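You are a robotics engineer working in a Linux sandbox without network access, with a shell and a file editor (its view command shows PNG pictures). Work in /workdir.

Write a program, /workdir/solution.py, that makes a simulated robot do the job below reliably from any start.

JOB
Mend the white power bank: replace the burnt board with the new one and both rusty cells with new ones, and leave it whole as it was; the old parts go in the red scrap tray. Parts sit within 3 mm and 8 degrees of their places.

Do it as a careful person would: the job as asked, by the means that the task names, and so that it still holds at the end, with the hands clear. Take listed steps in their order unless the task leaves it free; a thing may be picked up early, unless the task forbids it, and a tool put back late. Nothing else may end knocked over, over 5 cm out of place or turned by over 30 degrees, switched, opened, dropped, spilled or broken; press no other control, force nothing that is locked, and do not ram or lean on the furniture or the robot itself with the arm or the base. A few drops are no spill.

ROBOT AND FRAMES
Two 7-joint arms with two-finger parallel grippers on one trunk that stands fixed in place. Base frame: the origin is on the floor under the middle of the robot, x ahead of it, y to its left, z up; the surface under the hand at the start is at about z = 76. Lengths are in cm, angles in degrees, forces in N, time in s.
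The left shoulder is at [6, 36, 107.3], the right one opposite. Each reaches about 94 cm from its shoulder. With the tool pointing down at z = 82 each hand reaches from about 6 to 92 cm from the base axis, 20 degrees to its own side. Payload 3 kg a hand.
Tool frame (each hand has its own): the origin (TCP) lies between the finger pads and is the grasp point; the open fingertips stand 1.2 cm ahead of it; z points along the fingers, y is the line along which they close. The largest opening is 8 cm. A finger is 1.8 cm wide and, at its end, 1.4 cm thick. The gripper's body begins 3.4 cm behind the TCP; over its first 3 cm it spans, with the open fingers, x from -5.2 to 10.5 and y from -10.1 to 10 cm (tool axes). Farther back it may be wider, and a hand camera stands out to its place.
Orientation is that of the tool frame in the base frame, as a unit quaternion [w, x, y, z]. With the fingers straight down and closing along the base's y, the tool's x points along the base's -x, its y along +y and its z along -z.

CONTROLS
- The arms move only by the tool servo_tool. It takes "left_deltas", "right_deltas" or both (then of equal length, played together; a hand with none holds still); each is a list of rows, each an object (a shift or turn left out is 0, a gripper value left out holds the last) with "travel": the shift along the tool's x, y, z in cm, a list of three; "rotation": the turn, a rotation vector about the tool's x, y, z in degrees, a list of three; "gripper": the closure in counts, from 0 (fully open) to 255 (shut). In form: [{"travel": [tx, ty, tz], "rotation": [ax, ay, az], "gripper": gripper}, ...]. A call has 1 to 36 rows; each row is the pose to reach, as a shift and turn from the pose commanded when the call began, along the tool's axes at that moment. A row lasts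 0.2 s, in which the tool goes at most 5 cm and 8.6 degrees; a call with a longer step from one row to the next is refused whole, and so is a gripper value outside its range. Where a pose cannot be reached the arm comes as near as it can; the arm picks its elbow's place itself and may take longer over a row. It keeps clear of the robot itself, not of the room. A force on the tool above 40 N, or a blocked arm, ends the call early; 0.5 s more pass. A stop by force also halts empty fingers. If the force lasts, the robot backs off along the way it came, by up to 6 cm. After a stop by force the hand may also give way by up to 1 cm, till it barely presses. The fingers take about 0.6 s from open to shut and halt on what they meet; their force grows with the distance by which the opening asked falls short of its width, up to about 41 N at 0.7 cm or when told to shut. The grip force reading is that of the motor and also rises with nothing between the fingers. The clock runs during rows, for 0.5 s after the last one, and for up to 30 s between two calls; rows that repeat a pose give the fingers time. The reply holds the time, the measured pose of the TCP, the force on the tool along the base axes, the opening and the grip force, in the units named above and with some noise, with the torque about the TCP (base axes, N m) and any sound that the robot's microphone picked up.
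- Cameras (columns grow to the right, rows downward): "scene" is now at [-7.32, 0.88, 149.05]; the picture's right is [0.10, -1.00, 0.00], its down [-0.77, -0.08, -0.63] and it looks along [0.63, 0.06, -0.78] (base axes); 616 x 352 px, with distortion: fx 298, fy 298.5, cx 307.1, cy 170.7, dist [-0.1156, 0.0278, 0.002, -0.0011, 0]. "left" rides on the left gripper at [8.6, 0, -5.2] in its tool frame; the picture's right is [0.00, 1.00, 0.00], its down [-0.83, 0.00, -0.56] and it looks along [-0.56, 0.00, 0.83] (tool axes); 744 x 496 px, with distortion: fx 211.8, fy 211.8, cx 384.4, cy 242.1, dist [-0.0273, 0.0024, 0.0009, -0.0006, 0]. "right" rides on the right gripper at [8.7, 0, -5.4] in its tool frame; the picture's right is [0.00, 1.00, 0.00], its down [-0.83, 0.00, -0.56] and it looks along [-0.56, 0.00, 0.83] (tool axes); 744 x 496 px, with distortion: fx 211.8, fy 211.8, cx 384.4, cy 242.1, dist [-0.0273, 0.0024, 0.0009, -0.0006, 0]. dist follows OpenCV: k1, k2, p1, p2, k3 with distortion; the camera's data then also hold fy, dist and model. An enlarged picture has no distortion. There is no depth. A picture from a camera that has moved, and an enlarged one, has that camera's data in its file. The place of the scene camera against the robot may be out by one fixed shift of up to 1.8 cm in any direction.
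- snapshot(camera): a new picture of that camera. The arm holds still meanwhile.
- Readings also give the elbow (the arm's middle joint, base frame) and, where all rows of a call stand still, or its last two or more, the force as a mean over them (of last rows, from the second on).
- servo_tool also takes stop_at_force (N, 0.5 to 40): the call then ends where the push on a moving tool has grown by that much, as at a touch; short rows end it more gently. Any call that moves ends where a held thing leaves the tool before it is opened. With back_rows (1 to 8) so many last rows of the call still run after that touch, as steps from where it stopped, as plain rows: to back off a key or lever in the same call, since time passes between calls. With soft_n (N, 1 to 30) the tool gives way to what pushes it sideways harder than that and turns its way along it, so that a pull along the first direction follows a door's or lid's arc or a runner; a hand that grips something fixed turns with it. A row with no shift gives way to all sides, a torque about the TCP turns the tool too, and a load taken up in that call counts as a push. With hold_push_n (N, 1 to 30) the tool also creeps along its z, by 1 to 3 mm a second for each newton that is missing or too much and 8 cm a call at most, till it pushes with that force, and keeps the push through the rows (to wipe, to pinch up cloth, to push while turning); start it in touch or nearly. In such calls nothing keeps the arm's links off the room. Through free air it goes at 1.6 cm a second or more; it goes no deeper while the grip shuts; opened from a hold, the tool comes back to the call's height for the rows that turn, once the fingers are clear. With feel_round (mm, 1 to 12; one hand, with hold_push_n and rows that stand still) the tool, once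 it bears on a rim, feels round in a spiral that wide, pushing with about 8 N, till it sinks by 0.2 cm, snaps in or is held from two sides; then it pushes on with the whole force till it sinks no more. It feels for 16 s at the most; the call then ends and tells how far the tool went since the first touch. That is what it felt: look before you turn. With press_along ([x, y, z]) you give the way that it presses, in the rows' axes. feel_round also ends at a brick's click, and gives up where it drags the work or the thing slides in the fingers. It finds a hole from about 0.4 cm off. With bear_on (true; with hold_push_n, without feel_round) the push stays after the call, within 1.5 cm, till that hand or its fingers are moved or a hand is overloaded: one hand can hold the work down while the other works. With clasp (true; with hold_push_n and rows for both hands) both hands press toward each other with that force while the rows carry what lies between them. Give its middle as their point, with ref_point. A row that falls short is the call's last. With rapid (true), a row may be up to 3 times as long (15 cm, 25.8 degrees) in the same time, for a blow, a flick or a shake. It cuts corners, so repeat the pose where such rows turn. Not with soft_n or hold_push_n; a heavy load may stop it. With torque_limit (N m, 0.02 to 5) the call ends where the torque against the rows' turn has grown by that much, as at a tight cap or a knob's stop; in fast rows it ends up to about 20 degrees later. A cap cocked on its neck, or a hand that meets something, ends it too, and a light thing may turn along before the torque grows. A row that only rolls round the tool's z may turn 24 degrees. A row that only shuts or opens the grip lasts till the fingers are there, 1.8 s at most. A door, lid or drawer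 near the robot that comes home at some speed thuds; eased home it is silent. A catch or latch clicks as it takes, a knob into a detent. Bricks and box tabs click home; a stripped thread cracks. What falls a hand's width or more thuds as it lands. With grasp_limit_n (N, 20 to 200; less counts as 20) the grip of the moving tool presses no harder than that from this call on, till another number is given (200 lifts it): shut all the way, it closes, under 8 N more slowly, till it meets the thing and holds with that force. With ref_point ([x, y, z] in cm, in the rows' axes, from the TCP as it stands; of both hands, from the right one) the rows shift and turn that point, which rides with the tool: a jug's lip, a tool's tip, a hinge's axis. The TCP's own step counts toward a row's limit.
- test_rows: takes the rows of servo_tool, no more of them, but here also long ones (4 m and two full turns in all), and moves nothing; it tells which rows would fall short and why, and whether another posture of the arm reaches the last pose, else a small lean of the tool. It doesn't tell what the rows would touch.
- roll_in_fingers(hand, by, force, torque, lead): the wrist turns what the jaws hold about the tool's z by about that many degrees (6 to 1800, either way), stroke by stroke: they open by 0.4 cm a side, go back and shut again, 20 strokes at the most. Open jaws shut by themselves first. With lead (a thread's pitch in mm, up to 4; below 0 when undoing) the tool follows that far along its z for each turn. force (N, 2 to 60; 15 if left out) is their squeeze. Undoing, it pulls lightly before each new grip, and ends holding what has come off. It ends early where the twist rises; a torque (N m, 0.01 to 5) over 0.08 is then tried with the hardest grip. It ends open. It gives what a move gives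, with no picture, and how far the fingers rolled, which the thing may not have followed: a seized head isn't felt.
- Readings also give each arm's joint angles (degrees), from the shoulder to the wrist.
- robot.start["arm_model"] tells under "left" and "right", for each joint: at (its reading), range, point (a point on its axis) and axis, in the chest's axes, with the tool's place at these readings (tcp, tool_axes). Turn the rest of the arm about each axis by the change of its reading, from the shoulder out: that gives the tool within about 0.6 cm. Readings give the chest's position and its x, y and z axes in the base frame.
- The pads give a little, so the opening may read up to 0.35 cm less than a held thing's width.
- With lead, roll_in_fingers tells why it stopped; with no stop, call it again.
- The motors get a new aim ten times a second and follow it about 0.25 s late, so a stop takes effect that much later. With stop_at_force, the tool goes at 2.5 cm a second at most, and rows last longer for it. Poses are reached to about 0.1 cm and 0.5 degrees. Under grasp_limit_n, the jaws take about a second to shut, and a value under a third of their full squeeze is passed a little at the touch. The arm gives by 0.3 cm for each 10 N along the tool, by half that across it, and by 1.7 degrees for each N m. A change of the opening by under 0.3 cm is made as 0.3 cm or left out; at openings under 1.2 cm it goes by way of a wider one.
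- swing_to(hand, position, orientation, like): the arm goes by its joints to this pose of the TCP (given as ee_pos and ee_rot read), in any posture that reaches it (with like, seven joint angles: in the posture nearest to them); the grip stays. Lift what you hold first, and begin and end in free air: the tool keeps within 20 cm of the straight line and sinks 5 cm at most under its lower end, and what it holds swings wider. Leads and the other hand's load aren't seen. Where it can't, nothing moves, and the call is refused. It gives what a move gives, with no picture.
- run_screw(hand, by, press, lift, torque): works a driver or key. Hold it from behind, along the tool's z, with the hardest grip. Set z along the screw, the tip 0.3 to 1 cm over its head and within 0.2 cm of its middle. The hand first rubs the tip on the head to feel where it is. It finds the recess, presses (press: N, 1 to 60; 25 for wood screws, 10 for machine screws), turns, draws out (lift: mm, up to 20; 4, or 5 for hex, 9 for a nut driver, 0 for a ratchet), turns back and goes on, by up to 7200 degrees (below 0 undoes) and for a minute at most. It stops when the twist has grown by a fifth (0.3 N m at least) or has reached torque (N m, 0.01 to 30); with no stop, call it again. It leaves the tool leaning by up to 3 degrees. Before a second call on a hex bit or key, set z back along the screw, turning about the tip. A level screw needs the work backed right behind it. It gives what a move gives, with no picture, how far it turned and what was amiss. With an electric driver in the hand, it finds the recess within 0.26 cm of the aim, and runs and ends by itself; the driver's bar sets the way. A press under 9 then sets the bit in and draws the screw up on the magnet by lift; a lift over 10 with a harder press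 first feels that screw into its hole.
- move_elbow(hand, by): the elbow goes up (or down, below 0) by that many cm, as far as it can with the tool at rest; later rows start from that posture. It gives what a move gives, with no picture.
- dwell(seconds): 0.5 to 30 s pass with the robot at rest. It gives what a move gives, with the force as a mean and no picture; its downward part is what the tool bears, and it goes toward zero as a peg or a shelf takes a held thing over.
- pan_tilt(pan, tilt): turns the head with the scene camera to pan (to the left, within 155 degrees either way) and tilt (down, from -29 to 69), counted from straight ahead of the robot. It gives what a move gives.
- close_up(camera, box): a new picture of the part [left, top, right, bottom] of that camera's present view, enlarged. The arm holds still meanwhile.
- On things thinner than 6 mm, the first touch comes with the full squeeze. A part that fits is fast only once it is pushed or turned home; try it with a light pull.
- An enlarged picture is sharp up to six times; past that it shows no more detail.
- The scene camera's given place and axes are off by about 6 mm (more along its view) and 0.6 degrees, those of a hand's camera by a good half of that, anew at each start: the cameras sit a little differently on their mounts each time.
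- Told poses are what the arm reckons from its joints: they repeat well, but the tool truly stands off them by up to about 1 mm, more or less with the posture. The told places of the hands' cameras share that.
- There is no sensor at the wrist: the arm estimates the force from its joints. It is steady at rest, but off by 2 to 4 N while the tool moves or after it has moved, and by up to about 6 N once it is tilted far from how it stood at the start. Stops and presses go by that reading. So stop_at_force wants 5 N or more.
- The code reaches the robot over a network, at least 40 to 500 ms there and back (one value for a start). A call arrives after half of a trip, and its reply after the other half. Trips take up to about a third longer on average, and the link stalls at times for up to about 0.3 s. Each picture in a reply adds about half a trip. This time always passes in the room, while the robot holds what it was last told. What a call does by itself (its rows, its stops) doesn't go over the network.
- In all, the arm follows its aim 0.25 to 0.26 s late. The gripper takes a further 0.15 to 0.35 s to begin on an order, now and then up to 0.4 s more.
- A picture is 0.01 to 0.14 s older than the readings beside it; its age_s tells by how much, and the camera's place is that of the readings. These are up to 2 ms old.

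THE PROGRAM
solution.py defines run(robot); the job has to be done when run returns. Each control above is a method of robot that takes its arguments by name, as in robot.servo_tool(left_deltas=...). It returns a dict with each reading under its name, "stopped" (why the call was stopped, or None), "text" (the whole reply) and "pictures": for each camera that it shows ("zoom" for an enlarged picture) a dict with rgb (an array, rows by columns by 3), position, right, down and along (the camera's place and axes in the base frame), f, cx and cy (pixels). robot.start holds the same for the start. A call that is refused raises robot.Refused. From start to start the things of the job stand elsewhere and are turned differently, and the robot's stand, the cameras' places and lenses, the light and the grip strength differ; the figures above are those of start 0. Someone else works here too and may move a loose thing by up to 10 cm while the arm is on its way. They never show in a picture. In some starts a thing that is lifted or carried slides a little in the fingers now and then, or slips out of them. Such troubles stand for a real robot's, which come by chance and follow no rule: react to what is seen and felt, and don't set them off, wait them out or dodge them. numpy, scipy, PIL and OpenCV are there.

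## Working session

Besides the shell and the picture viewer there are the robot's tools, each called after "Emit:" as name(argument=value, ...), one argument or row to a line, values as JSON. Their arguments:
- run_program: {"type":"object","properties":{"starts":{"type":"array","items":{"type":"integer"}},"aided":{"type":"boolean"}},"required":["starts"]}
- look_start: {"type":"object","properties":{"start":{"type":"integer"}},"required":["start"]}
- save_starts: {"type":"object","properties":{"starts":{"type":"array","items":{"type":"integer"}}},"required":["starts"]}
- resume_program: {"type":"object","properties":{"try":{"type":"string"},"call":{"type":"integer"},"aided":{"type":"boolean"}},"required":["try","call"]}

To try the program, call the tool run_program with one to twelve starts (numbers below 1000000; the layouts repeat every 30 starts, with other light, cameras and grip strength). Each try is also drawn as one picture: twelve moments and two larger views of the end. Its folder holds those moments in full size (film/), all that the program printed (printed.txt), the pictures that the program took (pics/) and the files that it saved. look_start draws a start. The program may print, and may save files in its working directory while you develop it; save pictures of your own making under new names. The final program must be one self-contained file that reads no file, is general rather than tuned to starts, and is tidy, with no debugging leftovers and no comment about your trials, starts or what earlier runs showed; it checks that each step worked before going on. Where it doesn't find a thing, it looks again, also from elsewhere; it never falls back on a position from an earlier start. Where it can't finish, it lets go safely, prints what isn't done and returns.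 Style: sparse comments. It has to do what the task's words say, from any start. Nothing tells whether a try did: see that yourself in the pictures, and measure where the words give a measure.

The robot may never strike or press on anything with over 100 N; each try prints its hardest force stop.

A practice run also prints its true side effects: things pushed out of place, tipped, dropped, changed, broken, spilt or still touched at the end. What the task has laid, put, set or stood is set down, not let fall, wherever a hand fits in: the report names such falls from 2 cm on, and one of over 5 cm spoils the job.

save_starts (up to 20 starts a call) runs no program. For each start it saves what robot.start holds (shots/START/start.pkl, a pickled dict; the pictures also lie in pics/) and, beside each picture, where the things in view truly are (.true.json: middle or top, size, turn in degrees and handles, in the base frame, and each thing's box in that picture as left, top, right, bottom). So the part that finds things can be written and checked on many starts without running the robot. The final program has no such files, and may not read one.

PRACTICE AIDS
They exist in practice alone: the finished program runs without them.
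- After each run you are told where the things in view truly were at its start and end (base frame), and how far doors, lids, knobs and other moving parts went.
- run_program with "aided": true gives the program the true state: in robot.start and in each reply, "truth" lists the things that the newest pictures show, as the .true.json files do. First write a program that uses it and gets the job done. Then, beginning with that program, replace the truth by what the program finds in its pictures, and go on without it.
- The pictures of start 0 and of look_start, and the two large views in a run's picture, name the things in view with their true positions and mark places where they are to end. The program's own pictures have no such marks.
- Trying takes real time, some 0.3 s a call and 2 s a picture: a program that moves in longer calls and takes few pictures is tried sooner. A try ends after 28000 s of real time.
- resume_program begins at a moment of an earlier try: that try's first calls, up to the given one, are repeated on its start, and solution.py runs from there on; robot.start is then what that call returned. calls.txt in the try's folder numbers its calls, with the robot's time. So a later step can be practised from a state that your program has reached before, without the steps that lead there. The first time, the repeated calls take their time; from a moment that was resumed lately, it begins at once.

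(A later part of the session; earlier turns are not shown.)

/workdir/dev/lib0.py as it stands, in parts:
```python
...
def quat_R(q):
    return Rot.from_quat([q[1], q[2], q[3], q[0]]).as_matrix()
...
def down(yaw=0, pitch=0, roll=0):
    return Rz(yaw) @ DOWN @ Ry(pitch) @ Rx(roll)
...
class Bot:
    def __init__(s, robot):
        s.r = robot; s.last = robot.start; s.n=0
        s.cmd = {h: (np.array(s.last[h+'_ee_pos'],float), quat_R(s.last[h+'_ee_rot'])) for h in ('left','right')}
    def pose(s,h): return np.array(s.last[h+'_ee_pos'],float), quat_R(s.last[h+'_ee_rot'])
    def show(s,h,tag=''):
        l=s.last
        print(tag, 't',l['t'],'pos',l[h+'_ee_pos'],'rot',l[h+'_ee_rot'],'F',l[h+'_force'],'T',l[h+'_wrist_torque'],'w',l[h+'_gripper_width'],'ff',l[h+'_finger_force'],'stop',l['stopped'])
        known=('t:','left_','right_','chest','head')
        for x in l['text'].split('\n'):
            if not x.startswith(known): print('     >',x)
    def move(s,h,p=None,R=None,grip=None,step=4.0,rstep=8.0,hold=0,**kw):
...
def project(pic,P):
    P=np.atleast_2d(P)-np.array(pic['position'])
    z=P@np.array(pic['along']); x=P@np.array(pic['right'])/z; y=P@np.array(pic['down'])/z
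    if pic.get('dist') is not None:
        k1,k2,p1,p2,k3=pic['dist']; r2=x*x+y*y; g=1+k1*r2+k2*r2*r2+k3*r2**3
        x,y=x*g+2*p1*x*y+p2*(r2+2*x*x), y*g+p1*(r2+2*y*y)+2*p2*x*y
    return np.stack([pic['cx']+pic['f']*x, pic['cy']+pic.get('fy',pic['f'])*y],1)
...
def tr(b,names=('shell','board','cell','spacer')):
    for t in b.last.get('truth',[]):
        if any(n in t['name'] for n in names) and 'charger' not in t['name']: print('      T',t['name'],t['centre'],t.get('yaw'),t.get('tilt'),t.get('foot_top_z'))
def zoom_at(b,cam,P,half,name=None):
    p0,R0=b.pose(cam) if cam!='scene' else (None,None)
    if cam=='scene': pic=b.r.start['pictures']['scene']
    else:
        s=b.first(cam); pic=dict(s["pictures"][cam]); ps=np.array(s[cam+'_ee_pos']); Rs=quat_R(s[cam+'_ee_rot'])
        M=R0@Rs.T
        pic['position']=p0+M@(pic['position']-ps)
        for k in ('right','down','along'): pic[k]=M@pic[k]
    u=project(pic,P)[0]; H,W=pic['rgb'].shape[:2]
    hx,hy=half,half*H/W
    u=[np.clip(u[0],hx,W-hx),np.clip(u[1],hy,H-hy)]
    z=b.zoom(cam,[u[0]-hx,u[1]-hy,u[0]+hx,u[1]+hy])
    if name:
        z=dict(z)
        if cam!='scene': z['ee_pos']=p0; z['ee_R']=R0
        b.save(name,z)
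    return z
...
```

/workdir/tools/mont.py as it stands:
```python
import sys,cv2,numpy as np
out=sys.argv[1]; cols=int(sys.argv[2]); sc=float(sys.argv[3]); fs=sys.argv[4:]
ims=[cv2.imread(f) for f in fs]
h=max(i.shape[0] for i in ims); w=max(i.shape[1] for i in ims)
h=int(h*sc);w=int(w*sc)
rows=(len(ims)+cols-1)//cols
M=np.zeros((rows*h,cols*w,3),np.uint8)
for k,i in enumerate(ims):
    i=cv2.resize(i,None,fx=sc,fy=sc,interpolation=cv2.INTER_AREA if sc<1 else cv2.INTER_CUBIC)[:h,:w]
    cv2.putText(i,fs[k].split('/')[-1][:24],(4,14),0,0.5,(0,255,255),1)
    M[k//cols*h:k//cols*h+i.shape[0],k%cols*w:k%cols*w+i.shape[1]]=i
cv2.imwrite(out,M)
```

Emit:
resume_program(
  try="007_start0",
  call=98,
  aided=true,
)

```text
start 0: the program crashed; ended at 210 s after 7 calls; force stops 1, the hardest at 40 N; side effects: pb cell0 is still touched; picture: runs/008_start0/film.png
truly, at the start (base frame, cm): green cell middle [43.5, 3.8, 79.2], turned 163.0 degrees; green cell middle [43.0, -9.4, 79.2], turned -148.0 degrees; new board middle [63.1, -18.5, 78.0], turned 95.0 degrees; white outer shell middle [55.0, 6.0, 83.5], turned -90.0 degrees; burnt board middle [55.0, 6.0, 86.4], turned -90.0 degrees; scrap top [55.0, 24.5, 76.4], turned -90.0 degrees; alcohol dish middle [74.0, -18.0, 84.4], slid to -0.0 (shut 0.0, open 0.7); alcohol dispenser middle [74.0, -18.0, 79.7], turned 90.0 degrees; warming plate dial middle [73.0, 30.8, 79.1], turned to -90.0 degrees (shut -90.0, open 90.0); new parts stand middle [59.8, -13.0, 76.7], turned -96.0 degrees; warming plate key middle [73.6, 25.2, 79.3], slid to -0.0 (shut 0.0, open 0.2); red scrap tray middle [55.0, 24.5, 77.2], turned -90.0 degrees; glue tin lid middle [74.0, -8.0, 77.7], turned 90.0 degrees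; tin of ultraviolet glue middle [74.0, -8.0, 77.0], turned 90.0 degrees; warming plate middle [80.3, 33.0, 79.7], turned -90.0 degrees; tool pot middle [74.5, 1.2, 80.9], turned 90.0 degrees
truly, at the end (base frame, cm): green cell middle [43.5, 3.7, 92.5], turned 163.0 degrees; green cell middle [55.0, 7.1, 82.0], turned -90.0 degrees; green cell middle [43.0, -9.4, 79.2], turned -148.0 degrees; green cell middle [55.0, 2.9, 82.0], turned -90.0 degrees; orange cell spacer middle [43.0, 37.0, 76.7], turned -88.0 degrees; new board middle [63.1, -18.5, 78.0], turned 95.0 degrees; white outer shell middle [43.0, 25.9, 79.8], turned -90.0 degrees; burnt board middle [52.1, 24.7, 77.0], turned -90.0 degrees; rusty cell middle [57.0, 22.0, 79.6], turned -90.0 degrees; rusty cell middle [57.0, 26.0, 79.6], turned -90.0 degrees; scrap top [55.0, 24.5, 76.4], turned -90.0 degrees; blue bench vice middle [55.9, 6.0, 78.0], turned -90.0 degrees; red scrap tray middle [55.0, 24.5, 77.2], turned -90.0 degrees; new parts stand middle [59.8, -13.0, 76.7], turned -96.0 degrees; alcohol dish middle [74.0, -18.0, 84.4], slid to -0.0 (shut 0.0, open 0.7); tool pot middle [74.5, 1.2, 80.9], turned 90.0 degrees
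truly, parts that move: alcohol dish slides from 0 (shut) to 7 (open) mm: -0 at the start, -0 to -0 on the way, -0 at the end; warming plate dial turns from -90 (shut) to 90 (open) degrees: -90 at the start, -90 to -90 on the way, -90 at the end; warming plate key slides from 0 (shut) to 2 (open) mm: -0 at the start, -0 to -0 on the way, -0 at the end; ultraviolet lamp box key slides from 0 (shut) to 2 (open) mm: -0 at the start, -0 to -0 on the way, -0 at the end; cell charger key slides from 0 (shut) to 2 (open) mm: -0 at the start, -0 to -0 on the way, -0 at the end; screen cleaner spray trigger turns from 0 (shut) to 20 (open) degrees: -0 at the start, -0 to -0 on the way, -0 at the end
at cell t 205.4 pos [43.59, 3.84, 81.66] rot [0.0, 0.706, 0.708, 0.001] F [1.3, -1.5, -0.3] T [0.15, 0.15, 0.1] w 3.95 ff 0.0 stop None
     > left joints allow a turn about the tool's z of: [200.0, -210.0]
     > stops so far: 1, the hardest at 40 N
cell grip t 207.5 pos [43.58, 3.84, 81.66] rot [0.0, 0.706, 0.708, 0.001] F [1.2, -1.5, -0.5] T [0.16, 0.16, 0.1] w 1.75 ff 40.9 stop None
     > left joints allow a turn about the tool's z of: [200.0, -210.0]
     > stops so far: 1, the hardest at 40 N
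Traceback (most recent call last):
  File "solution.py", line 102, in run
    b.move(L,[*cell,95]); zoom_at(b,L,b.cmd[L][0]+[0,0,-2],100,'hold_cell')
                          ~~~~~~~^^^^^^^^^^^^^^^^^^^^^^^^^^^^^^^^^^^^^^^^^^
  File "solution.py", line 74, in zoom_at
    s=b.first(cam); pic=dict(s["pictures"][cam]); ps=np.array(s[cam+'_ee_pos']); Rs=quat_R(s[cam+'_ee_rot'])
                                                              ~^^^^^^^^^^^^^^^
KeyError: 'left_ee_pos'
```

```bash
cd /workdir; python3 - <<'E'
s=open('dev/lib0.py').read()
a=s.index("        s=b.first(cam)"); e=s.index("    u=project(pic,P)[0]; H,W")
s=s[:a]+"""        pic=dict(b.first(cam)['pictures'][cam])
        pic['position']=p0+R0@np.array([8.65,0,-5.3])
        for k,v in (('right',[0,1,0]),('down',[-0.8266,0,-0.5628]),('along',[-0.5628,0,0.8266])): pic[k]=R0@np.array(v)
"""+s[e:]
s=s.replace("def pose(s,h): return np.array(s.last[h+'_ee_pos'],float), quat_R(s.last[h+'_ee_rot'])","""def pose(s,h):
        if h+'_ee_pos' not in s.last: return s.cmd[h]
        return np.array(s.last[h+'_ee_pos'],float), quat_R(s.last[h+'_ee_rot'])""")
s=s.replace("if not x.startswith(known)","if not x.startswith(known) and 'joints allow' not in x and 'stops so far' not in x and not x.startswith('stopped')")
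s=s.replace("'stop',l['stopped'])","'stop',(l['stopped'] or '')[:60])")
s=s.replace("s.r = robot; s.last = robot.start; s.n=0","s.r = robot; s.last = robot.start if 'left_ee_pos' in robot.start else robot.dwell(seconds=0.5); s.n=0")
open('dev/lib0.py','w').write(s)
E
cat dev/lib0.py dev/e5.py > solution.py
```

```text
(no output)
```

Emit:
resume_program(
  try="007_start0",
  call=98,
  aided=true,
)

```text
start 0: the program ran to its end; ended at 346 s after 64 calls; force stops 1, the hardest at 40 N; side effects: none; picture: runs/009_start0/film.png
truly, at the start (base frame, cm): green cell middle [43.5, 3.8, 79.2], turned 163.0 degrees; green cell middle [43.0, -9.4, 79.2], turned -148.0 degrees; new board middle [63.1, -18.5, 78.0], turned 95.0 degrees; white outer shell middle [55.0, 6.0, 83.5], turned -90.0 degrees; burnt board middle [55.0, 6.0, 86.4], turned -90.0 degrees; scrap top [55.0, 24.5, 76.4], turned -90.0 degrees; alcohol dish middle [74.0, -18.0, 84.4], slid to -0.0 (shut 0.0, open 0.7); alcohol dispenser middle [74.0, -18.0, 79.7], turned 90.0 degrees; warming plate dial middle [73.0, 30.8, 79.1], turned to -90.0 degrees (shut -90.0, open 90.0); new parts stand middle [59.8, -13.0, 76.7], turned -96.0 degrees; warming plate key middle [73.6, 25.2, 79.3], slid to -0.0 (shut 0.0, open 0.2); red scrap tray middle [55.0, 24.5, 77.2], turned -90.0 degrees; glue tin lid middle [74.0, -8.0, 77.7], turned 90.0 degrees; tin of ultraviolet glue middle [74.0, -8.0, 77.0], turned 90.0 degrees; warming plate middle [80.3, 33.0, 79.7], turned -90.0 degrees; tool pot middle [74.5, 1.2, 80.9], turned 90.0 degrees
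truly, at the end (base frame, cm): green cell middle [55.0, 9.1, 82.0], turned 163.0 degrees; green cell middle [55.0, 7.0, 82.0], turned -90.0 degrees; green cell middle [55.0, 2.8, 82.0], turned -90.0 degrees; orange cell spacer middle [55.0, 6.0, 85.6], turned -90.0 degrees; new board middle [63.1, -18.5, 78.0], turned 95.0 degrees; white outer shell middle [55.0, 6.0, 83.6], turned -90.0 degrees; burnt board middle [52.1, 24.7, 77.0], turned -90.0 degrees; rusty cell middle [57.0, 22.0, 79.6], turned -90.0 degrees; rusty cell middle [57.0, 26.0, 79.6], turned -90.0 degrees; scrap top [55.0, 24.5, 76.4], turned -90.0 degrees; blue bench vice middle [55.9, 6.0, 78.0], turned -90.0 degrees; tool pot middle [74.5, 1.2, 80.9], turned 90.0 degrees; red scrap tray middle [55.0, 24.5, 77.2], turned -90.0 degrees; cell charger key middle [75.2, 9.7, 78.6], slid to -0.0 (shut 0.0, open 0.2); new parts stand middle [59.8, -13.0, 76.7], turned -96.0 degrees; glue tin lid middle [74.0, -8.0, 77.7], turned 90.0 degrees
truly, parts that move: alcohol dish slides from 0 (shut) to 7 (open) mm: -0 at the start, -0 to 7 on the way, -0 at the end; warming plate dial turns from -90 (shut) to 90 (open) degrees: -90 at the start, -90 to -90 on the way, -90 at the end; warming plate key slides from 0 (shut) to 2 (open) mm: -0 at the start, -0 to -0 on the way, -0 at the end; cell charger key slides from 0 (shut) to 2 (open) mm: -0 at the start, -0 to -0 on the way, -0 at the end
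ell [55.0, 4.9, 82.0] -147.0 0 [78.8, 85.3]
      T green cell [55.0, 2.8, 82.0] -90.0 0 [78.8, 85.3]
      T orange cell spacer [55.0, 6.0, 85.6] -90.0 0 [84.9, 86.4]
      T new board [63.1, -18.5, 78.0] 95.0 0 [77.4, 78.6]
      T white outer shell [43.0, 25.9, 79.8] -90.0 0 [76.0, 83.7]
      T burnt board [52.1, 24.7, 77.0] -90.0 0 [76.4, 77.6]
      T rusty cell [57.0, 22.0, 79.6] -90.0 0 [76.4, 82.9]
      T rusty cell [57.0, 26.0, 79.6] -90.0 0 [76.4, 82.9]
at board t 289.8 pos [63.35, -18.39, 79.9] rot [-0.025, 0.735, -0.677, 0.016] F [-5.2, -2.4, 17.5] T [0.11, -1.73, -0.09] w 2.0 ff 0.1 stop 
board grip t 291.9 pos [63.35, -18.38, 79.91] rot [-0.025, 0.735, -0.677, 0.015] F [-4.4, -1.2, 17.9] T [0.09, -1.67, 0.02] w 0.0 ff 31.8 stop 
board on t 305.3 pos [55.07, 6.07, 87.02] rot [0.0, -0.707, 0.707, 0.001] F [0.1, 1.4, 6.9] T [-0.11, -0.03, 0.03] w 0.0 ff 31.8 stop 
      T green cell [55.0, 9.1, 82.0] 163.0 0 [78.8, 85.3]
      T green cell [55.0, 7.0, 82.0] -90.0 0 [78.8, 85.3]
      T green cell [55.0, 4.9, 82.0] -147.0 0 [78.8, 85.3]
      T green cell [55.0, 2.8, 82.0] -90.0 0 [78.8, 85.3]
      T orange cell spacer [55.0, 6.0, 85.6] -90.0 0 [84.9, 86.4]
      T new board [63.1, -18.5, 78.0] 95.0 0 [77.4, 78.6]
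      T white outer shell [43.0, 25.9, 79.8] -90.0 0 [76.0, 83.7]
      T burnt board [52.1, 24.7, 77.0] -90.0 0 [76.4, 77.6]
      T rusty cell [57.0, 22.0, 79.6] -90.0 0 [76.4, 82.9]
      T rusty cell [57.0, 26.0, 79.6] -90.0 0 [76.4, 82.9]
shell grip t 320.6 pos [42.93, 25.87, 82.33] rot [0.0, 0.708, 0.707, 0.001] F [0.7, -1.0, 0.2] T [0.14, 0.09, 0.13] w 2.85 ff 41.1 stop 
shell on t 334.9 pos [54.98, 5.97, 86.05] rot [-0.001, 0.708, 0.706, 0.0] F [0.0, -1.3, -0.1] T [0.0, 0.06, 0.12] w 2.85 ff 40.3 stop stopped in row 31 (left hand): the force on the tool changed
shell on t 340.2 pos [55.06, 5.94, 86.01] rot [-0.001, 0.708, 0.706, 0.0] F [-5.0, 0.8, 21.2] T [0.09, 0.33, 0.11] w 2.85 ff 41.1 stop 
      T green cell [55.0, 9.1, 82.0] 163.0 0 [78.8, 85.3]
      T green cell [55.0, 7.0, 82.0] -90.0 0 [78.8, 85.3]
      T green cell [55.0, 2.8, 82.0] -90.0 0 [78.8, 85.3]
      T orange cell spacer [55.0, 6.0, 85.6] -90.0 0 [84.9, 86.4]
      T new board [63.1, -18.5, 78.0] 95.0 0 [77.4, 78.6]
      T white outer shell [55.0, 6.0, 83.6] -90.0 0 [79.7, 87.4]
      T burnt board [52.1, 24.7, 77.0] -90.0 0 [76.4, 77.6]
      T rusty cell [57.0, 22.0, 79.6] -90.0 0 [76.4, 82.9]
      T rusty cell [57.0, 26.0, 79.6] -90.0 0 [76.4, 82.9]
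```

```bash
cd /workdir; R=runs/009_start0; grep -v -e '  T ' $R/printed.txt | cut -c1-190 | head -44; python3 tools/mont.py pics/m.png 2 1 $R/hold_cell.png $R/spacer_above.png $R/board_above.png $R/film/11*.png; grep -n . $R/calls.txt | tail -40 | tr '\n' ';'
```

```text
at cell t 205.6 pos [43.6, 3.79, 81.63] rot [-0.001, 0.706, 0.708, 0.002] F [1.7, -1.3, -1.1] T [0.25, 0.15, 0.23] w 3.95 ff 0.1 stop 
cell grip t 207.8 pos [43.57, 3.79, 81.63] rot [-0.001, 0.706, 0.708, 0.002] F [1.5, -1.4, -1.0] T [0.23, 0.15, 0.21] w 1.75 ff 41.3 stop 
above hole t 216.8 pos [55.12, 9.15, 86.48] rot [-0.001, 0.706, 0.708, 0.002] F [1.3, -0.9, -0.3] T [0.1, -0.06, 0.13] w 1.75 ff 40.6 stop 
cell in t 222.9 pos [55.05, 9.17, 84.41] rot [-0.001, 0.706, 0.708, 0.002] F [0.9, -0.8, 0.2] T [0.13, 0.06, 0.26] w 1.75 ff 40.9 stop stopped in row 25 (left hand): the force on the tool ch
at cell t 232.9 pos [43.0, -9.37, 81.76] rot [0.002, 0.709, 0.705, 0.0] F [-0.2, -0.3, 0.5] T [-0.06, -0.01, 0.21] w 3.95 ff 0.1 stop 
cell grip t 235.0 pos [43.0, -9.37, 81.76] rot [0.002, 0.708, 0.706, 0.0] F [-0.1, -0.5, 0.7] T [-0.05, -0.01, 0.19] w 1.73 ff 40.5 stop 
above hole t 243.8 pos [55.04, 4.98, 86.53] rot [0.002, 0.709, 0.705, 0.0] F [1.7, -0.2, 0.4] T [-0.08, 0.12, 0.26] w 1.73 ff 41.0 stop 
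cell in t 249.5 pos [55.03, 4.93, 84.58] rot [0.002, 0.708, 0.706, 0.0] F [1.5, 0.1, 1.2] T [-0.02, 0.13, 0.35] w 1.73 ff 41.0 stop stopped in row 24 (left hand): the force on the tool chang
at spacer t 262.1 pos [42.92, 37.01, 77.32] rot [-0.002, 0.696, 0.718, 0.001] F [-0.5, -0.3, 0.3] T [0.06, -0.13, 0.1] w 4.03 ff 0.0 stop 
spacer grip t 264.1 pos [42.93, 37.01, 77.32] rot [-0.002, 0.696, 0.718, 0.001] F [-0.5, -0.4, 0.3] T [0.05, -0.12, 0.1] w 2.3 ff 41.2 stop 
spacer on t 276.7 pos [55.02, 6.04, 86.21] rot [0.0, 0.708, 0.706, 0.001] F [1.7, -2.1, 0.3] T [0.2, 0.15, 0.34] w 2.3 ff 40.5 stop stopped in row 18 (left hand): the force on the tool chang
at board t 289.8 pos [63.35, -18.39, 79.9] rot [-0.025, 0.735, -0.677, 0.016] F [-5.2, -2.4, 17.5] T [0.11, -1.73, -0.09] w 2.0 ff 0.1 stop 
board grip t 291.9 pos [63.35, -18.38, 79.91] rot [-0.025, 0.735, -0.677, 0.015] F [-4.4, -1.2, 17.9] T [0.09, -1.67, 0.02] w 0.0 ff 31.8 stop 
board on t 305.3 pos [55.07, 6.07, 87.02] rot [0.0, -0.707, 0.707, 0.001] F [0.1, 1.4, 6.9] T [-0.11, -0.03, 0.03] w 0.0 ff 31.8 stop 
shell grip t 320.6 pos [42.93, 25.87, 82.33] rot [0.0, 0.708, 0.707, 0.001] F [0.7, -1.0, 0.2] T [0.14, 0.09, 0.13] w 2.85 ff 41.1 stop 
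shell on t 334.9 pos [54.98, 5.97, 86.05] rot [-0.001, 0.708, 0.706, 0.0] F [0.0, -1.3, -0.1] T [0.0, 0.06, 0.12] w 2.85 ff 40.3 stop stopped in row 31 (left hand): the force on the tool cha
shell on t 340.2 pos [55.06, 5.94, 86.01] rot [-0.001, 0.708, 0.706, 0.0] F [-5.0, 0.8, 21.2] T [0.09, 0.33, 0.11] w 2.85 ff 41.1 stop 
123:123 253.5 s snapshot;124:124 257.3 s servo_tool;125:125 259.2 s servo_tool;126:126 262.1 s servo_tool;127:127 264.1 s servo_tool;128:128 266.1 s servo_tool;129:129 268.9 s servo_tool;130:130 271.5 s servo_tool;131:131 272.0 s close_up;132:132 276.7 s servo_tool;133:133 278.8 s servo_tool;134:134 280.4 s servo_tool;135:135 280.9 s snapshot;136:136 283.6 s servo_tool;137:137 285.7 s servo_tool;138:138 287.6 s servo_tool;139:139 289.8 s servo_tool;140:140 291.9 s servo_tool;141:141 293.9 s servo_tool;142:142 296.4 s servo_tool;143:143 298.7 s servo_tool;144:144 299.1 s snapshot;145:145 299.8 s close_up;146:146 305.3 s servo_tool;147:147 308.0 s servo_tool;148:148 309.5 s servo_tool;149:149 309.9 s close_up;150:150 310.6 s snapshot;151:151 313.8 s servo_tool;152:152 315.8 s servo_tool;153:153 318.3 s servo_tool;154:154 320.6 s servo_tool;155:155 322.4 s servo_tool;156:156 325.2 s servo_tool;157:157 327.8 s servo_tool;158:158 334.9 s servo_tool;159:159 340.2 s servo_tool;160:160 343.3 s servo_tool;161:161 345.1 s servo_tool;162:162 345.5 s snapshot;
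```

View /workdir/pics/m.png

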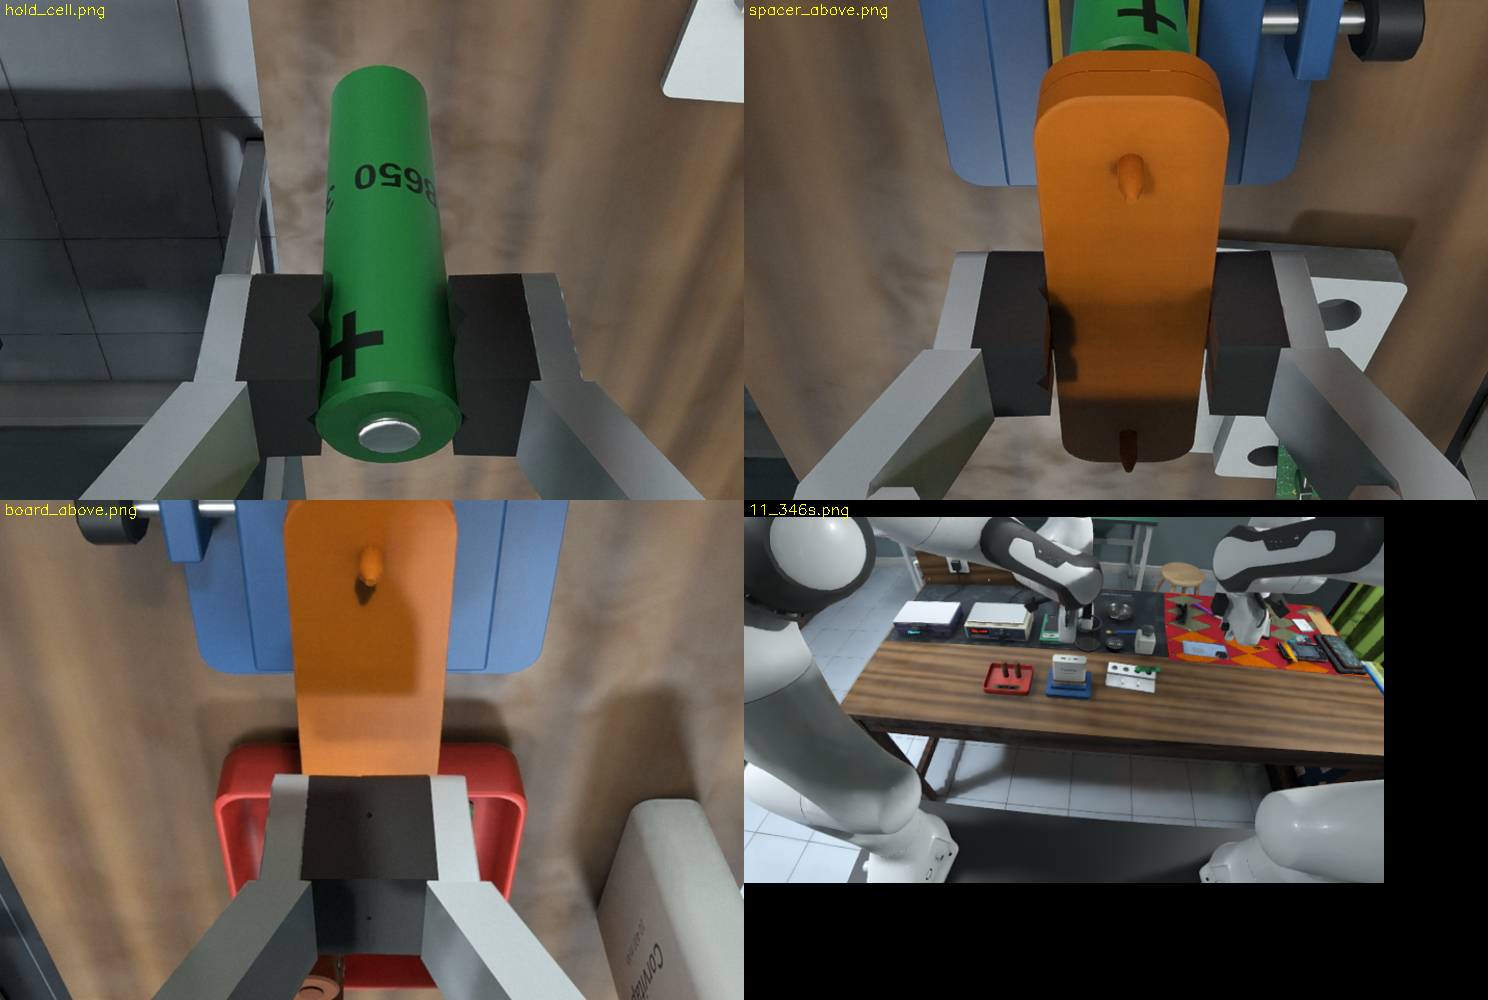

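```bash
cd /workdir; cat > dev/e6.py <<'E'
import time
def run(robot):
    b=Bot(robot); L='left'; Rr='right'
    c=np.array([55.0,6.0,0]); D=down(-90)
    def P(dx,dy,z): return c+[dx,dy,z]
    t0=time.time()
    b.move(L,P(0,0,92),grip=0); b.move(L,P(0,0,89.2),step=1)
    b.move(L,P(0,0,88.2),step=0.1,stop_at_force=6); b.show(L,'touch')
    for f in (10,15,20,25,30):
        b.move(L,hold=8,hold_push_n=f); b.show(L,f'push{f}')
    b.move(L,P(0,0,92),grip=5); b.last=robot.snapshot(camera='scene'); tr(b,('shell',))
    b.move(L,P(0,0,86),step=1); b.move(L,grip=0,hold=3); b.show(L,'grip')
    for i in range(8):
        b.move(L,b.cmd[L][0]+[0,0,0.06],hold=2); b.show(L)
    b.move(L,P(0,0,85),step=0.05,stop_at_force=35); b.show(L,'shell on')
    b.move(L,grip=8,hold=3); b.move(L,P(0,0,98)); b.last=robot.snapshot(camera='scene'); tr(b,('shell',))
    print('real',time.time()-t0)
    b.move(L,[50,18,100],down(0))
    b.move(Rr,[50,-22,104],down(90,-56)); 
    t0=time.time()
    zoom_at(b,Rr,np.array([50,18,108]),110,'h_side')
    print('real pic',time.time()-t0)
    b.move(L,R=down(-90)); zoom_at(b,Rr,np.array([50,18,108]),110,'h_back')
    b.move(L,R=down(90)); zoom_at(b,Rr,np.array([50,18,108]),110,'h_front')
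    b.move(L,R=down(0,0,-60)); zoom_at(b,Rr,np.array([50,18,102]),110,'h_under')
    print(b.last['text'])
    r=robot.test_rows(right_deltas=[{'travel':[0,0,0],'rotation':[0,0,100]},{'travel':[0,0,0],'rotation':[0,0,200]},{'travel':[0,0,90],'rotation':[0,0,0]}]); print(r)
    r=robot.test_rows(right_deltas=[{'travel':[0,0,1],'rotation':[0,0,10]}]); print(r)
E
cat dev/lib0.py dev/e6.py > solution.py
python3 - <<'E'
import pickle,numpy as np,sys
sys.path.insert(0,'dev')
from lib0 import *
np.set_printoptions(precision=3,suppress=True,linewidth=200)
for s in range(0,30,3):
    st=pickle.load(open(f'shots/{s}/start.pkl','rb'))
    for h in ('left','right'):
        R=quat_R(st[h+'_ee_rot']); p=st['pictures'][h]
        print(s,h,R.T@(p['position']-np.array(st[h+'_ee_pos'])),R.T@p['along'],R.T@p['right'],p['f'],p['fy'],p['cx'],p['cy'],p['dist'][:2],p['rgb'].shape)
    p=st['pictures']['scene'];print('   ',p['position'],p['f'],p['rgb'].shape,st['head pan, tilt'] if 'head pan, tilt' in st else '')
E
```

```text
0 left [ 8.5  -0.01 -5.27] [-0.563 -0.     0.826] [-0.001  1.    -0.   ] 211.8 211.8 384.4 242.1 [-0.027  0.002] (496, 744, 3)
0 right [ 8.7  -0.11 -5.4 ] [-0.563  0.     0.827] [-0.001  1.    -0.   ] 211.8 211.8 384.4 242.1 [-0.027  0.002] (496, 744, 3)
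    [ -7.32   0.88 149.05] 298.0 (352, 616, 3) [5.6, 50.8]
3 left [ 8.729  0.057 -5.387] [-0.562 -0.001  0.828] [-0.001  1.     0.   ] 211.8 211.8 384.4 242.1 [-0.027  0.002] (496, 744, 3)
3 right [ 8.571  0.02  -5.373] [-0.562 -0.001  0.827] [-0.001  1.     0.   ] 211.8 211.8 384.4 242.1 [-0.027  0.002] (496, 744, 3)
    [ -8.02   1.66 148.38] 287.4 (352, 616, 3) [11.2, 55.2]
6 left [ 8.71  0.06 -5.38] [-0.563  0.     0.826] [0. 1. 0.] 211.8 211.8 384.4 242.1 [-0.027  0.002] (496, 744, 3)
6 right [ 8.56   0.007 -5.36 ] [-0.564 -0.001  0.826] [-0.001  1.     0.   ] 211.8 211.8 384.4 242.1 [-0.027  0.002] (496, 744, 3)
    [ -6.84   0.26 149.65] 311.1 (352, 616, 3) [1.6, 47.2]
9 left [ 8.66  -0.077 -5.4  ] [-0.561  0.002  0.828] [ 0.003  1.    -0.   ] 211.8 211.8 384.4 242.1 [-0.027  0.002] (496, 744, 3)
9 right [ 8.69   0.043 -5.39 ] [-0.562  0.001  0.827] [ 0.001  1.    -0.   ] 211.8 211.8 384.4 242.1 [-0.027  0.002] (496, 744, 3)
    [ -7.34  -0.3  148.96] 297.5 (352, 616, 3) [-1.9, 51.4]
12 left [ 8.63  -0.042 -5.42 ] [-0.561 -0.001  0.828] [-0.002  1.     0.   ] 211.8 211.8 384.4 242.1 [-0.027  0.002] (496, 744, 3)
12 right [ 8.75   0.047 -5.35 ] [-0.561 -0.001  0.828] [-0.002  1.    -0.001] 211.8 211.8 384.4 242.1 [-0.027  0.002] (496, 744, 3)
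    [ -7.36   1.63 149.12] 270.0 (352, 616, 3) [10.2, 50.4]
15 left [ 8.711  0.053 -5.342] [-0.565 -0.003  0.825] [-0.001  1.     0.003] 211.8 211.8 384.4 242.1 [-0.027  0.002] (496, 744, 3)
15 right [ 8.52  0.02 -5.37] [-0.563 -0.002  0.827] [-0.001  1.     0.002] 211.8 211.8 384.4 242.1 [-0.027  0.002] (496, 744, 3)
    [ -7.25   0.88 149.13] 334.7 (352, 616, 3) [5.5, 50.4]
18 left [ 8.6    0.037 -5.36 ] [-0.564 -0.001  0.826] [-0.001  1.     0.   ] 211.8 211.8 384.4 242.1 [-0.027  0.002] (496, 744, 3)
18 right [ 8.65  -0.099 -5.397] [-0.563 -0.001  0.826] [-0.002  1.    -0.001] 211.8 211.8 384.4 242.1 [-0.027  0.002] (496, 744, 3)
    [ -7.41   0.79 148.92] 251.2 (352, 616, 3) [5.0, 51.7]
21 left [ 8.69  -0.033 -5.35 ] [-0.563 -0.001  0.827] [-0.001  1.     0.   ] 211.8 211.8 384.4 242.1 [-0.027  0.002] (496, 744, 3)
21 right [ 8.66  0.1  -5.37] [-0.562  0.     0.827] [ 0.  1. -0.] 211.8 211.8 384.4 242.1 [-0.027  0.002] (496, 744, 3)
    [ -7.32   2.17 149.32] 271.6 (352, 616, 3) [13.5, 49.1]
24 left [ 8.58 -0.04 -5.36] [-0.563  0.     0.827] [-0.001  1.    -0.   ] 211.8 211.8 384.4 242.1 [-0.027  0.002] (496, 744, 3)
24 right [ 8.78 -0.02 -5.39] [-0.563 -0.     0.827] [-0.001  1.    -0.001] 211.8 211.8 384.4 242.1 [-0.027  0.002] (496, 744, 3)
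    [ -7.53  -0.74 148.76] 335.0 (352, 616, 3) [-4.7, 52.6]
27 left [ 8.65 -0.08 -5.38] [-0.562  0.001  0.827] [ 0.001  1.    -0.001] 211.8 211.8 384.4 242.1 [-0.027  0.002] (496, 744, 3)
27 right [ 8.73  0.09 -5.38] [-0.563  0.002  0.827] [ 0.001  1.    -0.002] 211.8 211.8 384.4 242.1 [-0.027  0.002] (496, 744, 3)
    [ -7.12  -2.19 149.6 ] 278.1 (352, 616, 3) [-13.2, 47.5]
```

Emit:
resume_program(
  try="009_start0",
  call=161,
  aided=true,
)

```text
start 0: the program ran to its end; ended at 420 s after 36 calls; force stops 1, the hardest at 40 N; side effects: none; picture: runs/010_start0/film.png
truly, at the start (base frame, cm): green cell middle [43.5, 3.8, 79.2], turned 163.0 degrees; green cell middle [43.0, -9.4, 79.2], turned -148.0 degrees; new board middle [63.1, -18.5, 78.0], turned 95.0 degrees; white outer shell middle [55.0, 6.0, 83.5], turned -90.0 degrees; burnt board middle [55.0, 6.0, 86.4], turned -90.0 degrees; scrap top [55.0, 24.5, 76.4], turned -90.0 degrees; alcohol dish middle [74.0, -18.0, 84.4], slid to -0.0 (shut 0.0, open 0.7); alcohol dispenser middle [74.0, -18.0, 79.7], turned 90.0 degrees; warming plate dial middle [73.0, 30.8, 79.1], turned to -90.0 degrees (shut -90.0, open 90.0); new parts stand middle [59.8, -13.0, 76.7], turned -96.0 degrees; warming plate key middle [73.6, 25.2, 79.3], slid to -0.0 (shut 0.0, open 0.2); red scrap tray middle [55.0, 24.5, 77.2], turned -90.0 degrees; glue tin lid middle [74.0, -8.0, 77.7], turned 90.0 degrees; tin of ultraviolet glue middle [74.0, -8.0, 77.0], turned 90.0 degrees; warming plate middle [80.3, 33.0, 79.7], turned -90.0 degrees; tool pot middle [74.5, 1.2, 80.9], turned 90.0 degrees
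truly, at the end (base frame, cm): green cell middle [55.0, 9.2, 82.0], turned 163.0 degrees; green cell middle [55.0, 7.1, 82.0], turned -90.0 degrees; green cell middle [55.0, 4.9, 82.0], turned -147.0 degrees; green cell middle [55.0, 2.9, 82.0], turned -90.0 degrees; orange cell spacer middle [55.0, 6.0, 85.6], turned -90.0 degrees; new board middle [63.1, -18.5, 78.0], turned 95.0 degrees; white outer shell middle [55.0, 6.0, 83.5], turned -90.0 degrees; burnt board middle [52.1, 24.7, 77.0], turned -90.0 degrees; rusty cell middle [57.0, 22.0, 79.6], turned -90.0 degrees; rusty cell middle [57.0, 26.0, 79.6], turned -90.0 degrees; scrap top [55.0, 24.5, 76.4], turned -90.0 degrees; red scrap tray middle [55.0, 24.5, 77.2], turned -90.0 degrees; blue bench vice middle [55.9, 6.0, 78.0], turned -90.0 degrees; new parts stand middle [59.8, -13.0, 76.7], turned -96.0 degrees; alcohol dish middle [74.1, -18.0, 84.4], slid to -0.0 (shut 0.0, open 0.7); warming plate key middle [73.6, 25.2, 79.3], slid to -0.0 (shut 0.0, open 0.2)
truly, parts that move: alcohol dish slides from 0 (shut) to 7 (open) mm: -0 at the start, -0 to 7 on the way, -0 at the end; warming plate dial turns from -90 (shut) to 90 (open) degrees: -90 at the start, -90 to -90 on the way, -90 at the end; warming plate key slides from 0 (shut) to 2 (open) mm: -0 at the start, -0 to -0 on the way, -0 at the end; cell charger key slides from 0 (shut) to 2 (open) mm: -0 at the start, -0 to -0 on the way, -0 at the end
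[0.0, 0.0, -1.0], 'now': -0.0, 'shut_open': [0.0, 0.7]}, {'name': 'warming plate key', 'centre': [73.6, 25.2, 79.3], 'handles': [[73.4, 25.2, 79.3]], 'moves': 'slides', 'axis': [1.0, 0.0, 0.0], 'now': -0.0, 'shut_open': [0.0, 0.2]}], 'pictures': {}}
{'stopped': None, 'text': 'every row is in reach', 'every row is in reach': '', 'truth': [{'name': 'green cell', 'centre': [55.0, 9.2, 82.0], 'size': [1.8, 1.8, 6.5], 'yaw': 163.0, 'tilt': 0, 'foot_top_z': [78.8, 85.3]}, {'name': 'green cell', 'centre': [55.0, 7.1, 82.0], 'size': [1.8, 1.8, 6.5], 'yaw': -90.0, 'tilt': 0, 'foot_top_z': [78.8, 85.3]}, {'name': 'green cell', 'centre': [55.0, 4.9, 82.0], 'size': [1.8, 1.8, 6.5], 'yaw': -147.0, 'tilt': 0, 'foot_top_z': [78.8, 85.3]}, {'name': 'green cell', 'centre': [55.0, 2.9, 82.0], 'size': [1.8, 1.8, 6.5], 'yaw': -90.0, 'tilt': 0, 'foot_top_z': [78.8, 85.3]}, {'name': 'orange cell spacer', 'centre': [55.0, 6.0, 85.6], 'size': [8.7, 2.4, 1.5], 'yaw': -90.0, 'tilt': 0, 'foot_top_z': [84.9, 86.4]}, {'name': 'new board', 'centre': [63.1, -18.5, 78.0], 'size': [8.0, 2.2, 1.2], 'yaw': 95.0, 'tilt': 0, 'foot_top_z': [77.4, 78.6]}, {'name': 'white outer shell', 'centre': [55.0, 6.0, 83.5], 'size': [9.4, 2.9, 7.7], 'yaw': -90.0, 'tilt': 0, 'foot_top_z': [79.6, 87.3]}, {'name': 'burnt board', 'centre': [52.1, 24.7, 77.0], 'size': [8.0, 2.2, 1.2], 'yaw': -90.0, 'tilt': 0, 'foot_top_z': [76.4, 77.6]}, {'name': 'rusty cell', 'centre': [57.0, 22.0, 79.6], 'size': [1.8, 1.8, 6.5], 'yaw': -90.0, 'tilt': 0, 'foot_top_z': [76.4, 82.9]}, {'name': 'rusty cell', 'centre': [57.0, 26.0, 79.6], 'size': [1.8, 1.8, 6.5], 'yaw': -90.0, 'tilt': 0, 'foot_top_z': [76.4, 82.9]}, {'name': 'scrap', 'top': [55.0, 24.5, 76.4], 'size': [13.4, 10.4], 'yaw': -90.0}, {'name': 'red scrap tray', 'centre': [55.0, 24.5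, 77.2], 'size': [14.0, 11.0, 2.5], 'yaw': -90.0, 'tilt': 0, 'foot_top_z': [76.0, 78.5]}, {'name': 'blue bench vice', 'centre': [55.9, 6.0, 78.0], 'size': [13.2, 12.2, 4.1], 'yaw': -90.0, 'tilt': 0, 'foot_top_z': [76.0, 80.1]}, {'name': 'new parts stand', 'centre': [59.8, -13.0, 76.7], 'size': [15.0, 9.2, 1.4], 'yaw': -96.0, 'tilt': 0, 'foot_top_z': [76.0, 77.4]}, {'name': 'alcohol dish', 'centre': [74.1, -18.0, 84.4], 'moves': 'slides', 'axis': [0.0, 0.0, -1.0], 'now': -0.0, 'shut_open': [0.0, 0.7]}, {'name': 'warming plate key', 'centre': [73.6, 25.2, 79.3], 'handles': [[73.4, 25.2, 79.3]], 'moves': 'slides', 'axis': [1.0, 0.0, 0.0], 'now': -0.0, 'shut_open': [0.0, 0.2]}], 'pictures': {}}
```

```bash
cd /workdir; R=runs/010_start0; cut -c1-420 $R/printed.txt | head -70; python3 tools/mont.py pics/m.png 2 1 $R/h_side.png $R/h_back.png $R/h_front.png $R/h_under.png; cat $R/h_side.json
```

```text
touch t 351.6 pos [55.02, 5.95, 88.67] rot [-0.003, 0.707, 0.707, 0.0] F [1.0, -0.8, 1.4] T [0.1, 0.06, 0.12] w 0.0 ff 30.8 stop stopped in row 10 (left hand): the force on the tool changed
push10 t 354.3 pos [55.04, 5.94, 88.64] rot [0.0, 0.707, 0.707, 0.0] F [-0.9, -0.6, 10.9] T [0.07, 0.07, 0.09] w 0.0 ff 31.0 stop 
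push15 t 357.0 pos [55.04, 5.93, 88.63] rot [0.001, 0.707, 0.707, 0.001] F [-0.6, 0.0, 15.0] T [0.05, 0.07, 0.09] w 0.0 ff 31.0 stop 
push20 t 359.9 pos [55.04, 5.91, 88.51] rot [0.0, 0.707, 0.707, 0.001] F [-5.1, 1.3, 19.9] T [0.23, 0.09, 0.12] w 0.0 ff 30.8 stop 
     > heard: snap
push25 t 362.6 pos [55.05, 5.91, 88.5] rot [0.001, 0.707, 0.707, 0.002] F [-6.1, 2.0, 24.3] T [0.24, 0.07, 0.11] w 0.0 ff 30.8 stop 
push30 t 365.3 pos [55.06, 5.91, 88.49] rot [0.001, 0.707, 0.707, 0.002] F [-8.3, 3.5, 30.8] T [0.26, 0.08, 0.13] w 0.0 ff 30.6 stop 
      T white outer shell [55.0, 6.0, 83.5] -90.0 0 [79.6, 87.3]
grip t 371.9 pos [54.97, 6.05, 84.65] rot [0.0, 0.707, 0.707, 0.0] F [4.2, -1.2, 0.6] T [0.11, 0.21, 0.2] w 2.85 ff 41.2 stop 
 t 373.3 pos [54.97, 6.05, 84.65] rot [0.0, 0.707, 0.707, 0.0] F [4.9, -1.7, 0.7] T [0.1, 0.18, 0.19] w 2.85 ff 41.0 stop 
 t 374.9 pos [54.97, 6.05, 84.65] rot [0.0, 0.707, 0.707, 0.0] F [4.8, -1.7, 0.7] T [0.11, 0.19, 0.2] w 2.85 ff 40.4 stop 
 t 376.5 pos [54.97, 6.05, 84.65] rot [0.0, 0.707, 0.707, 0.0] F [5.6, -2.2, -1.6] T [0.09, 0.15, 0.19] w 2.85 ff 40.8 stop 
 t 378.1 pos [54.97, 6.05, 84.65] rot [0.0, 0.707, 0.707, 0.0] F [5.6, -2.2, -1.7] T [0.09, 0.16, 0.18] w 2.85 ff 41.5 stop 
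 t 379.6 pos [54.97, 6.05, 84.65] rot [0.0, 0.707, 0.707, 0.0] F [6.4, -2.7, -3.8] T [0.09, 0.13, 0.19] w 2.85 ff 41.7 stop 
 t 381.2 pos [54.97, 6.05, 84.65] rot [0.0, 0.707, 0.707, 0.0] F [7.3, -3.2, -6.1] T [0.08, 0.11, 0.19] w 2.85 ff 41.1 stop 
 t 382.9 pos [54.97, 6.05, 84.65] rot [0.0, 0.707, 0.707, 0.0] F [7.3, -3.3, -6.1] T [0.08, 0.1, 0.18] w 2.85 ff 40.7 stop 
 t 384.4 pos [54.96, 6.05, 84.65] rot [0.0, 0.707, 0.707, 0.0] F [8.1, -3.7, -8.3] T [0.07, 0.08, 0.19] w 2.85 ff 41.1 stop 
shell on t 391.3 pos [54.97, 6.05, 84.64] rot [0.0, 0.707, 0.707, 0.0] F [-3.1, 4.3, 22.5] T [0.18, 0.4, 0.21] w 2.85 ff 40.9 stop 
      T white outer shell [55.0, 6.0, 83.5] -90.0 0 [79.6, 87.3]
real 98.2386839389801
real pic 5.021637439727783
t: 418.0
left_ee_pos: [49.92, 18.11, 98.68]
left_ee_rot: [-0.003, 0.002, 0.866, 0.499]
left_force: [-1.6, 1.7, 0.7]
left_wrist_torque: [-0.03, -0.14, -0.06]
left_gripper_width: 8.0
left_finger_force: 0.0
left_joint angles: [7.5, 19.7, 34.8, 115.4, -48.6, 100.3, 60.3]
left_elbow: [22.3, 29.09, 134.83]
right_ee_pos: [49.97, -21.99, 104.05]
right_ee_rot: [0.332, -0.624, 0.625, 0.332]
right_force: [-1.6, 2.8, -0.4]
right_wrist_torque: [-0.14, -0.25, -0.09]
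right_gripper_width: 2.0
right_finger_force: 0.0
right_joint angles: [9.6, -9.5, -9.5, 141.8, 62.3, 66.7, -126.6]
right_elbow: [9.0, -36.89, 139.8]
left joints allow a turn about the tool's z of: [280.0, -60.0]
chest position: [-0.02, -0.0, 107.3]
chest axes: [[1.0, -0.0001, 0.0002], [0.0001, 1.0, -0.0001], [-0.0002, 0.0001, 1.0]]
head pan, tilt: [5.6, 50.8]
stops so far: 2, the hardest at 40 N
{'stopped': None, 'text': 'right hand would fall short: row 3 (row 3: the arm would meet the other arm; short by 66.3 cm and 148.0 degrees; no clear posture reaches the last pose from here)', 'right hand would fall short': 'row 3 (row 3: the arm would meet the other arm; short by 66.3 cm and 148.0 degrees; no clear posture reaches the last pose from here)', 'truth': [{'name': 'green cell', 'centre': [55.0, 9.2, 82.0]
{'stopped': None, 'text': 'every row is in reach', 'every row is in reach': '', 'truth': [{'name': 'green cell', 'centre': [55.0, 9.2, 82.0], 'size': [1.8, 1.8, 6.5], 'yaw': 163.0, 'tilt': 0, 'foot_top_z': [78.8, 85.3]}, {'name': 'green cell', 'centre': [55.0, 7.1, 82.0], 'size': [1.8, 1.8, 6.5], 'yaw': -90.0, 'tilt': 0, 'foot_top_z': [78.8, 85.3]}, {'name': 'green cell', 'centre': [55.0, 4.9, 82.0], 'size': [1.8, 1.
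{"position": [49.93, -31.38, 99.86], "right": [-1.0, 0.0018, 0.0], "down": [0.0, -0.0036, 1.0], "along": [0.0018, 1.0, 0.0036], "f": 706.9, "cx": 372.8, "cy": 136.8, "age_s": 0.038, "ee_pos": [49.95, -22.02, 103.99], "ee_R": [[-0.0005833501479351744, -0.9999980022255213, 0.0019118701766232538], [-0.5582660915739868, 0.001911870176623226, 0.8296597590284427], [-0.8296617568029219, -0.0005833501479352576, -0.5582660915739868]]}
```

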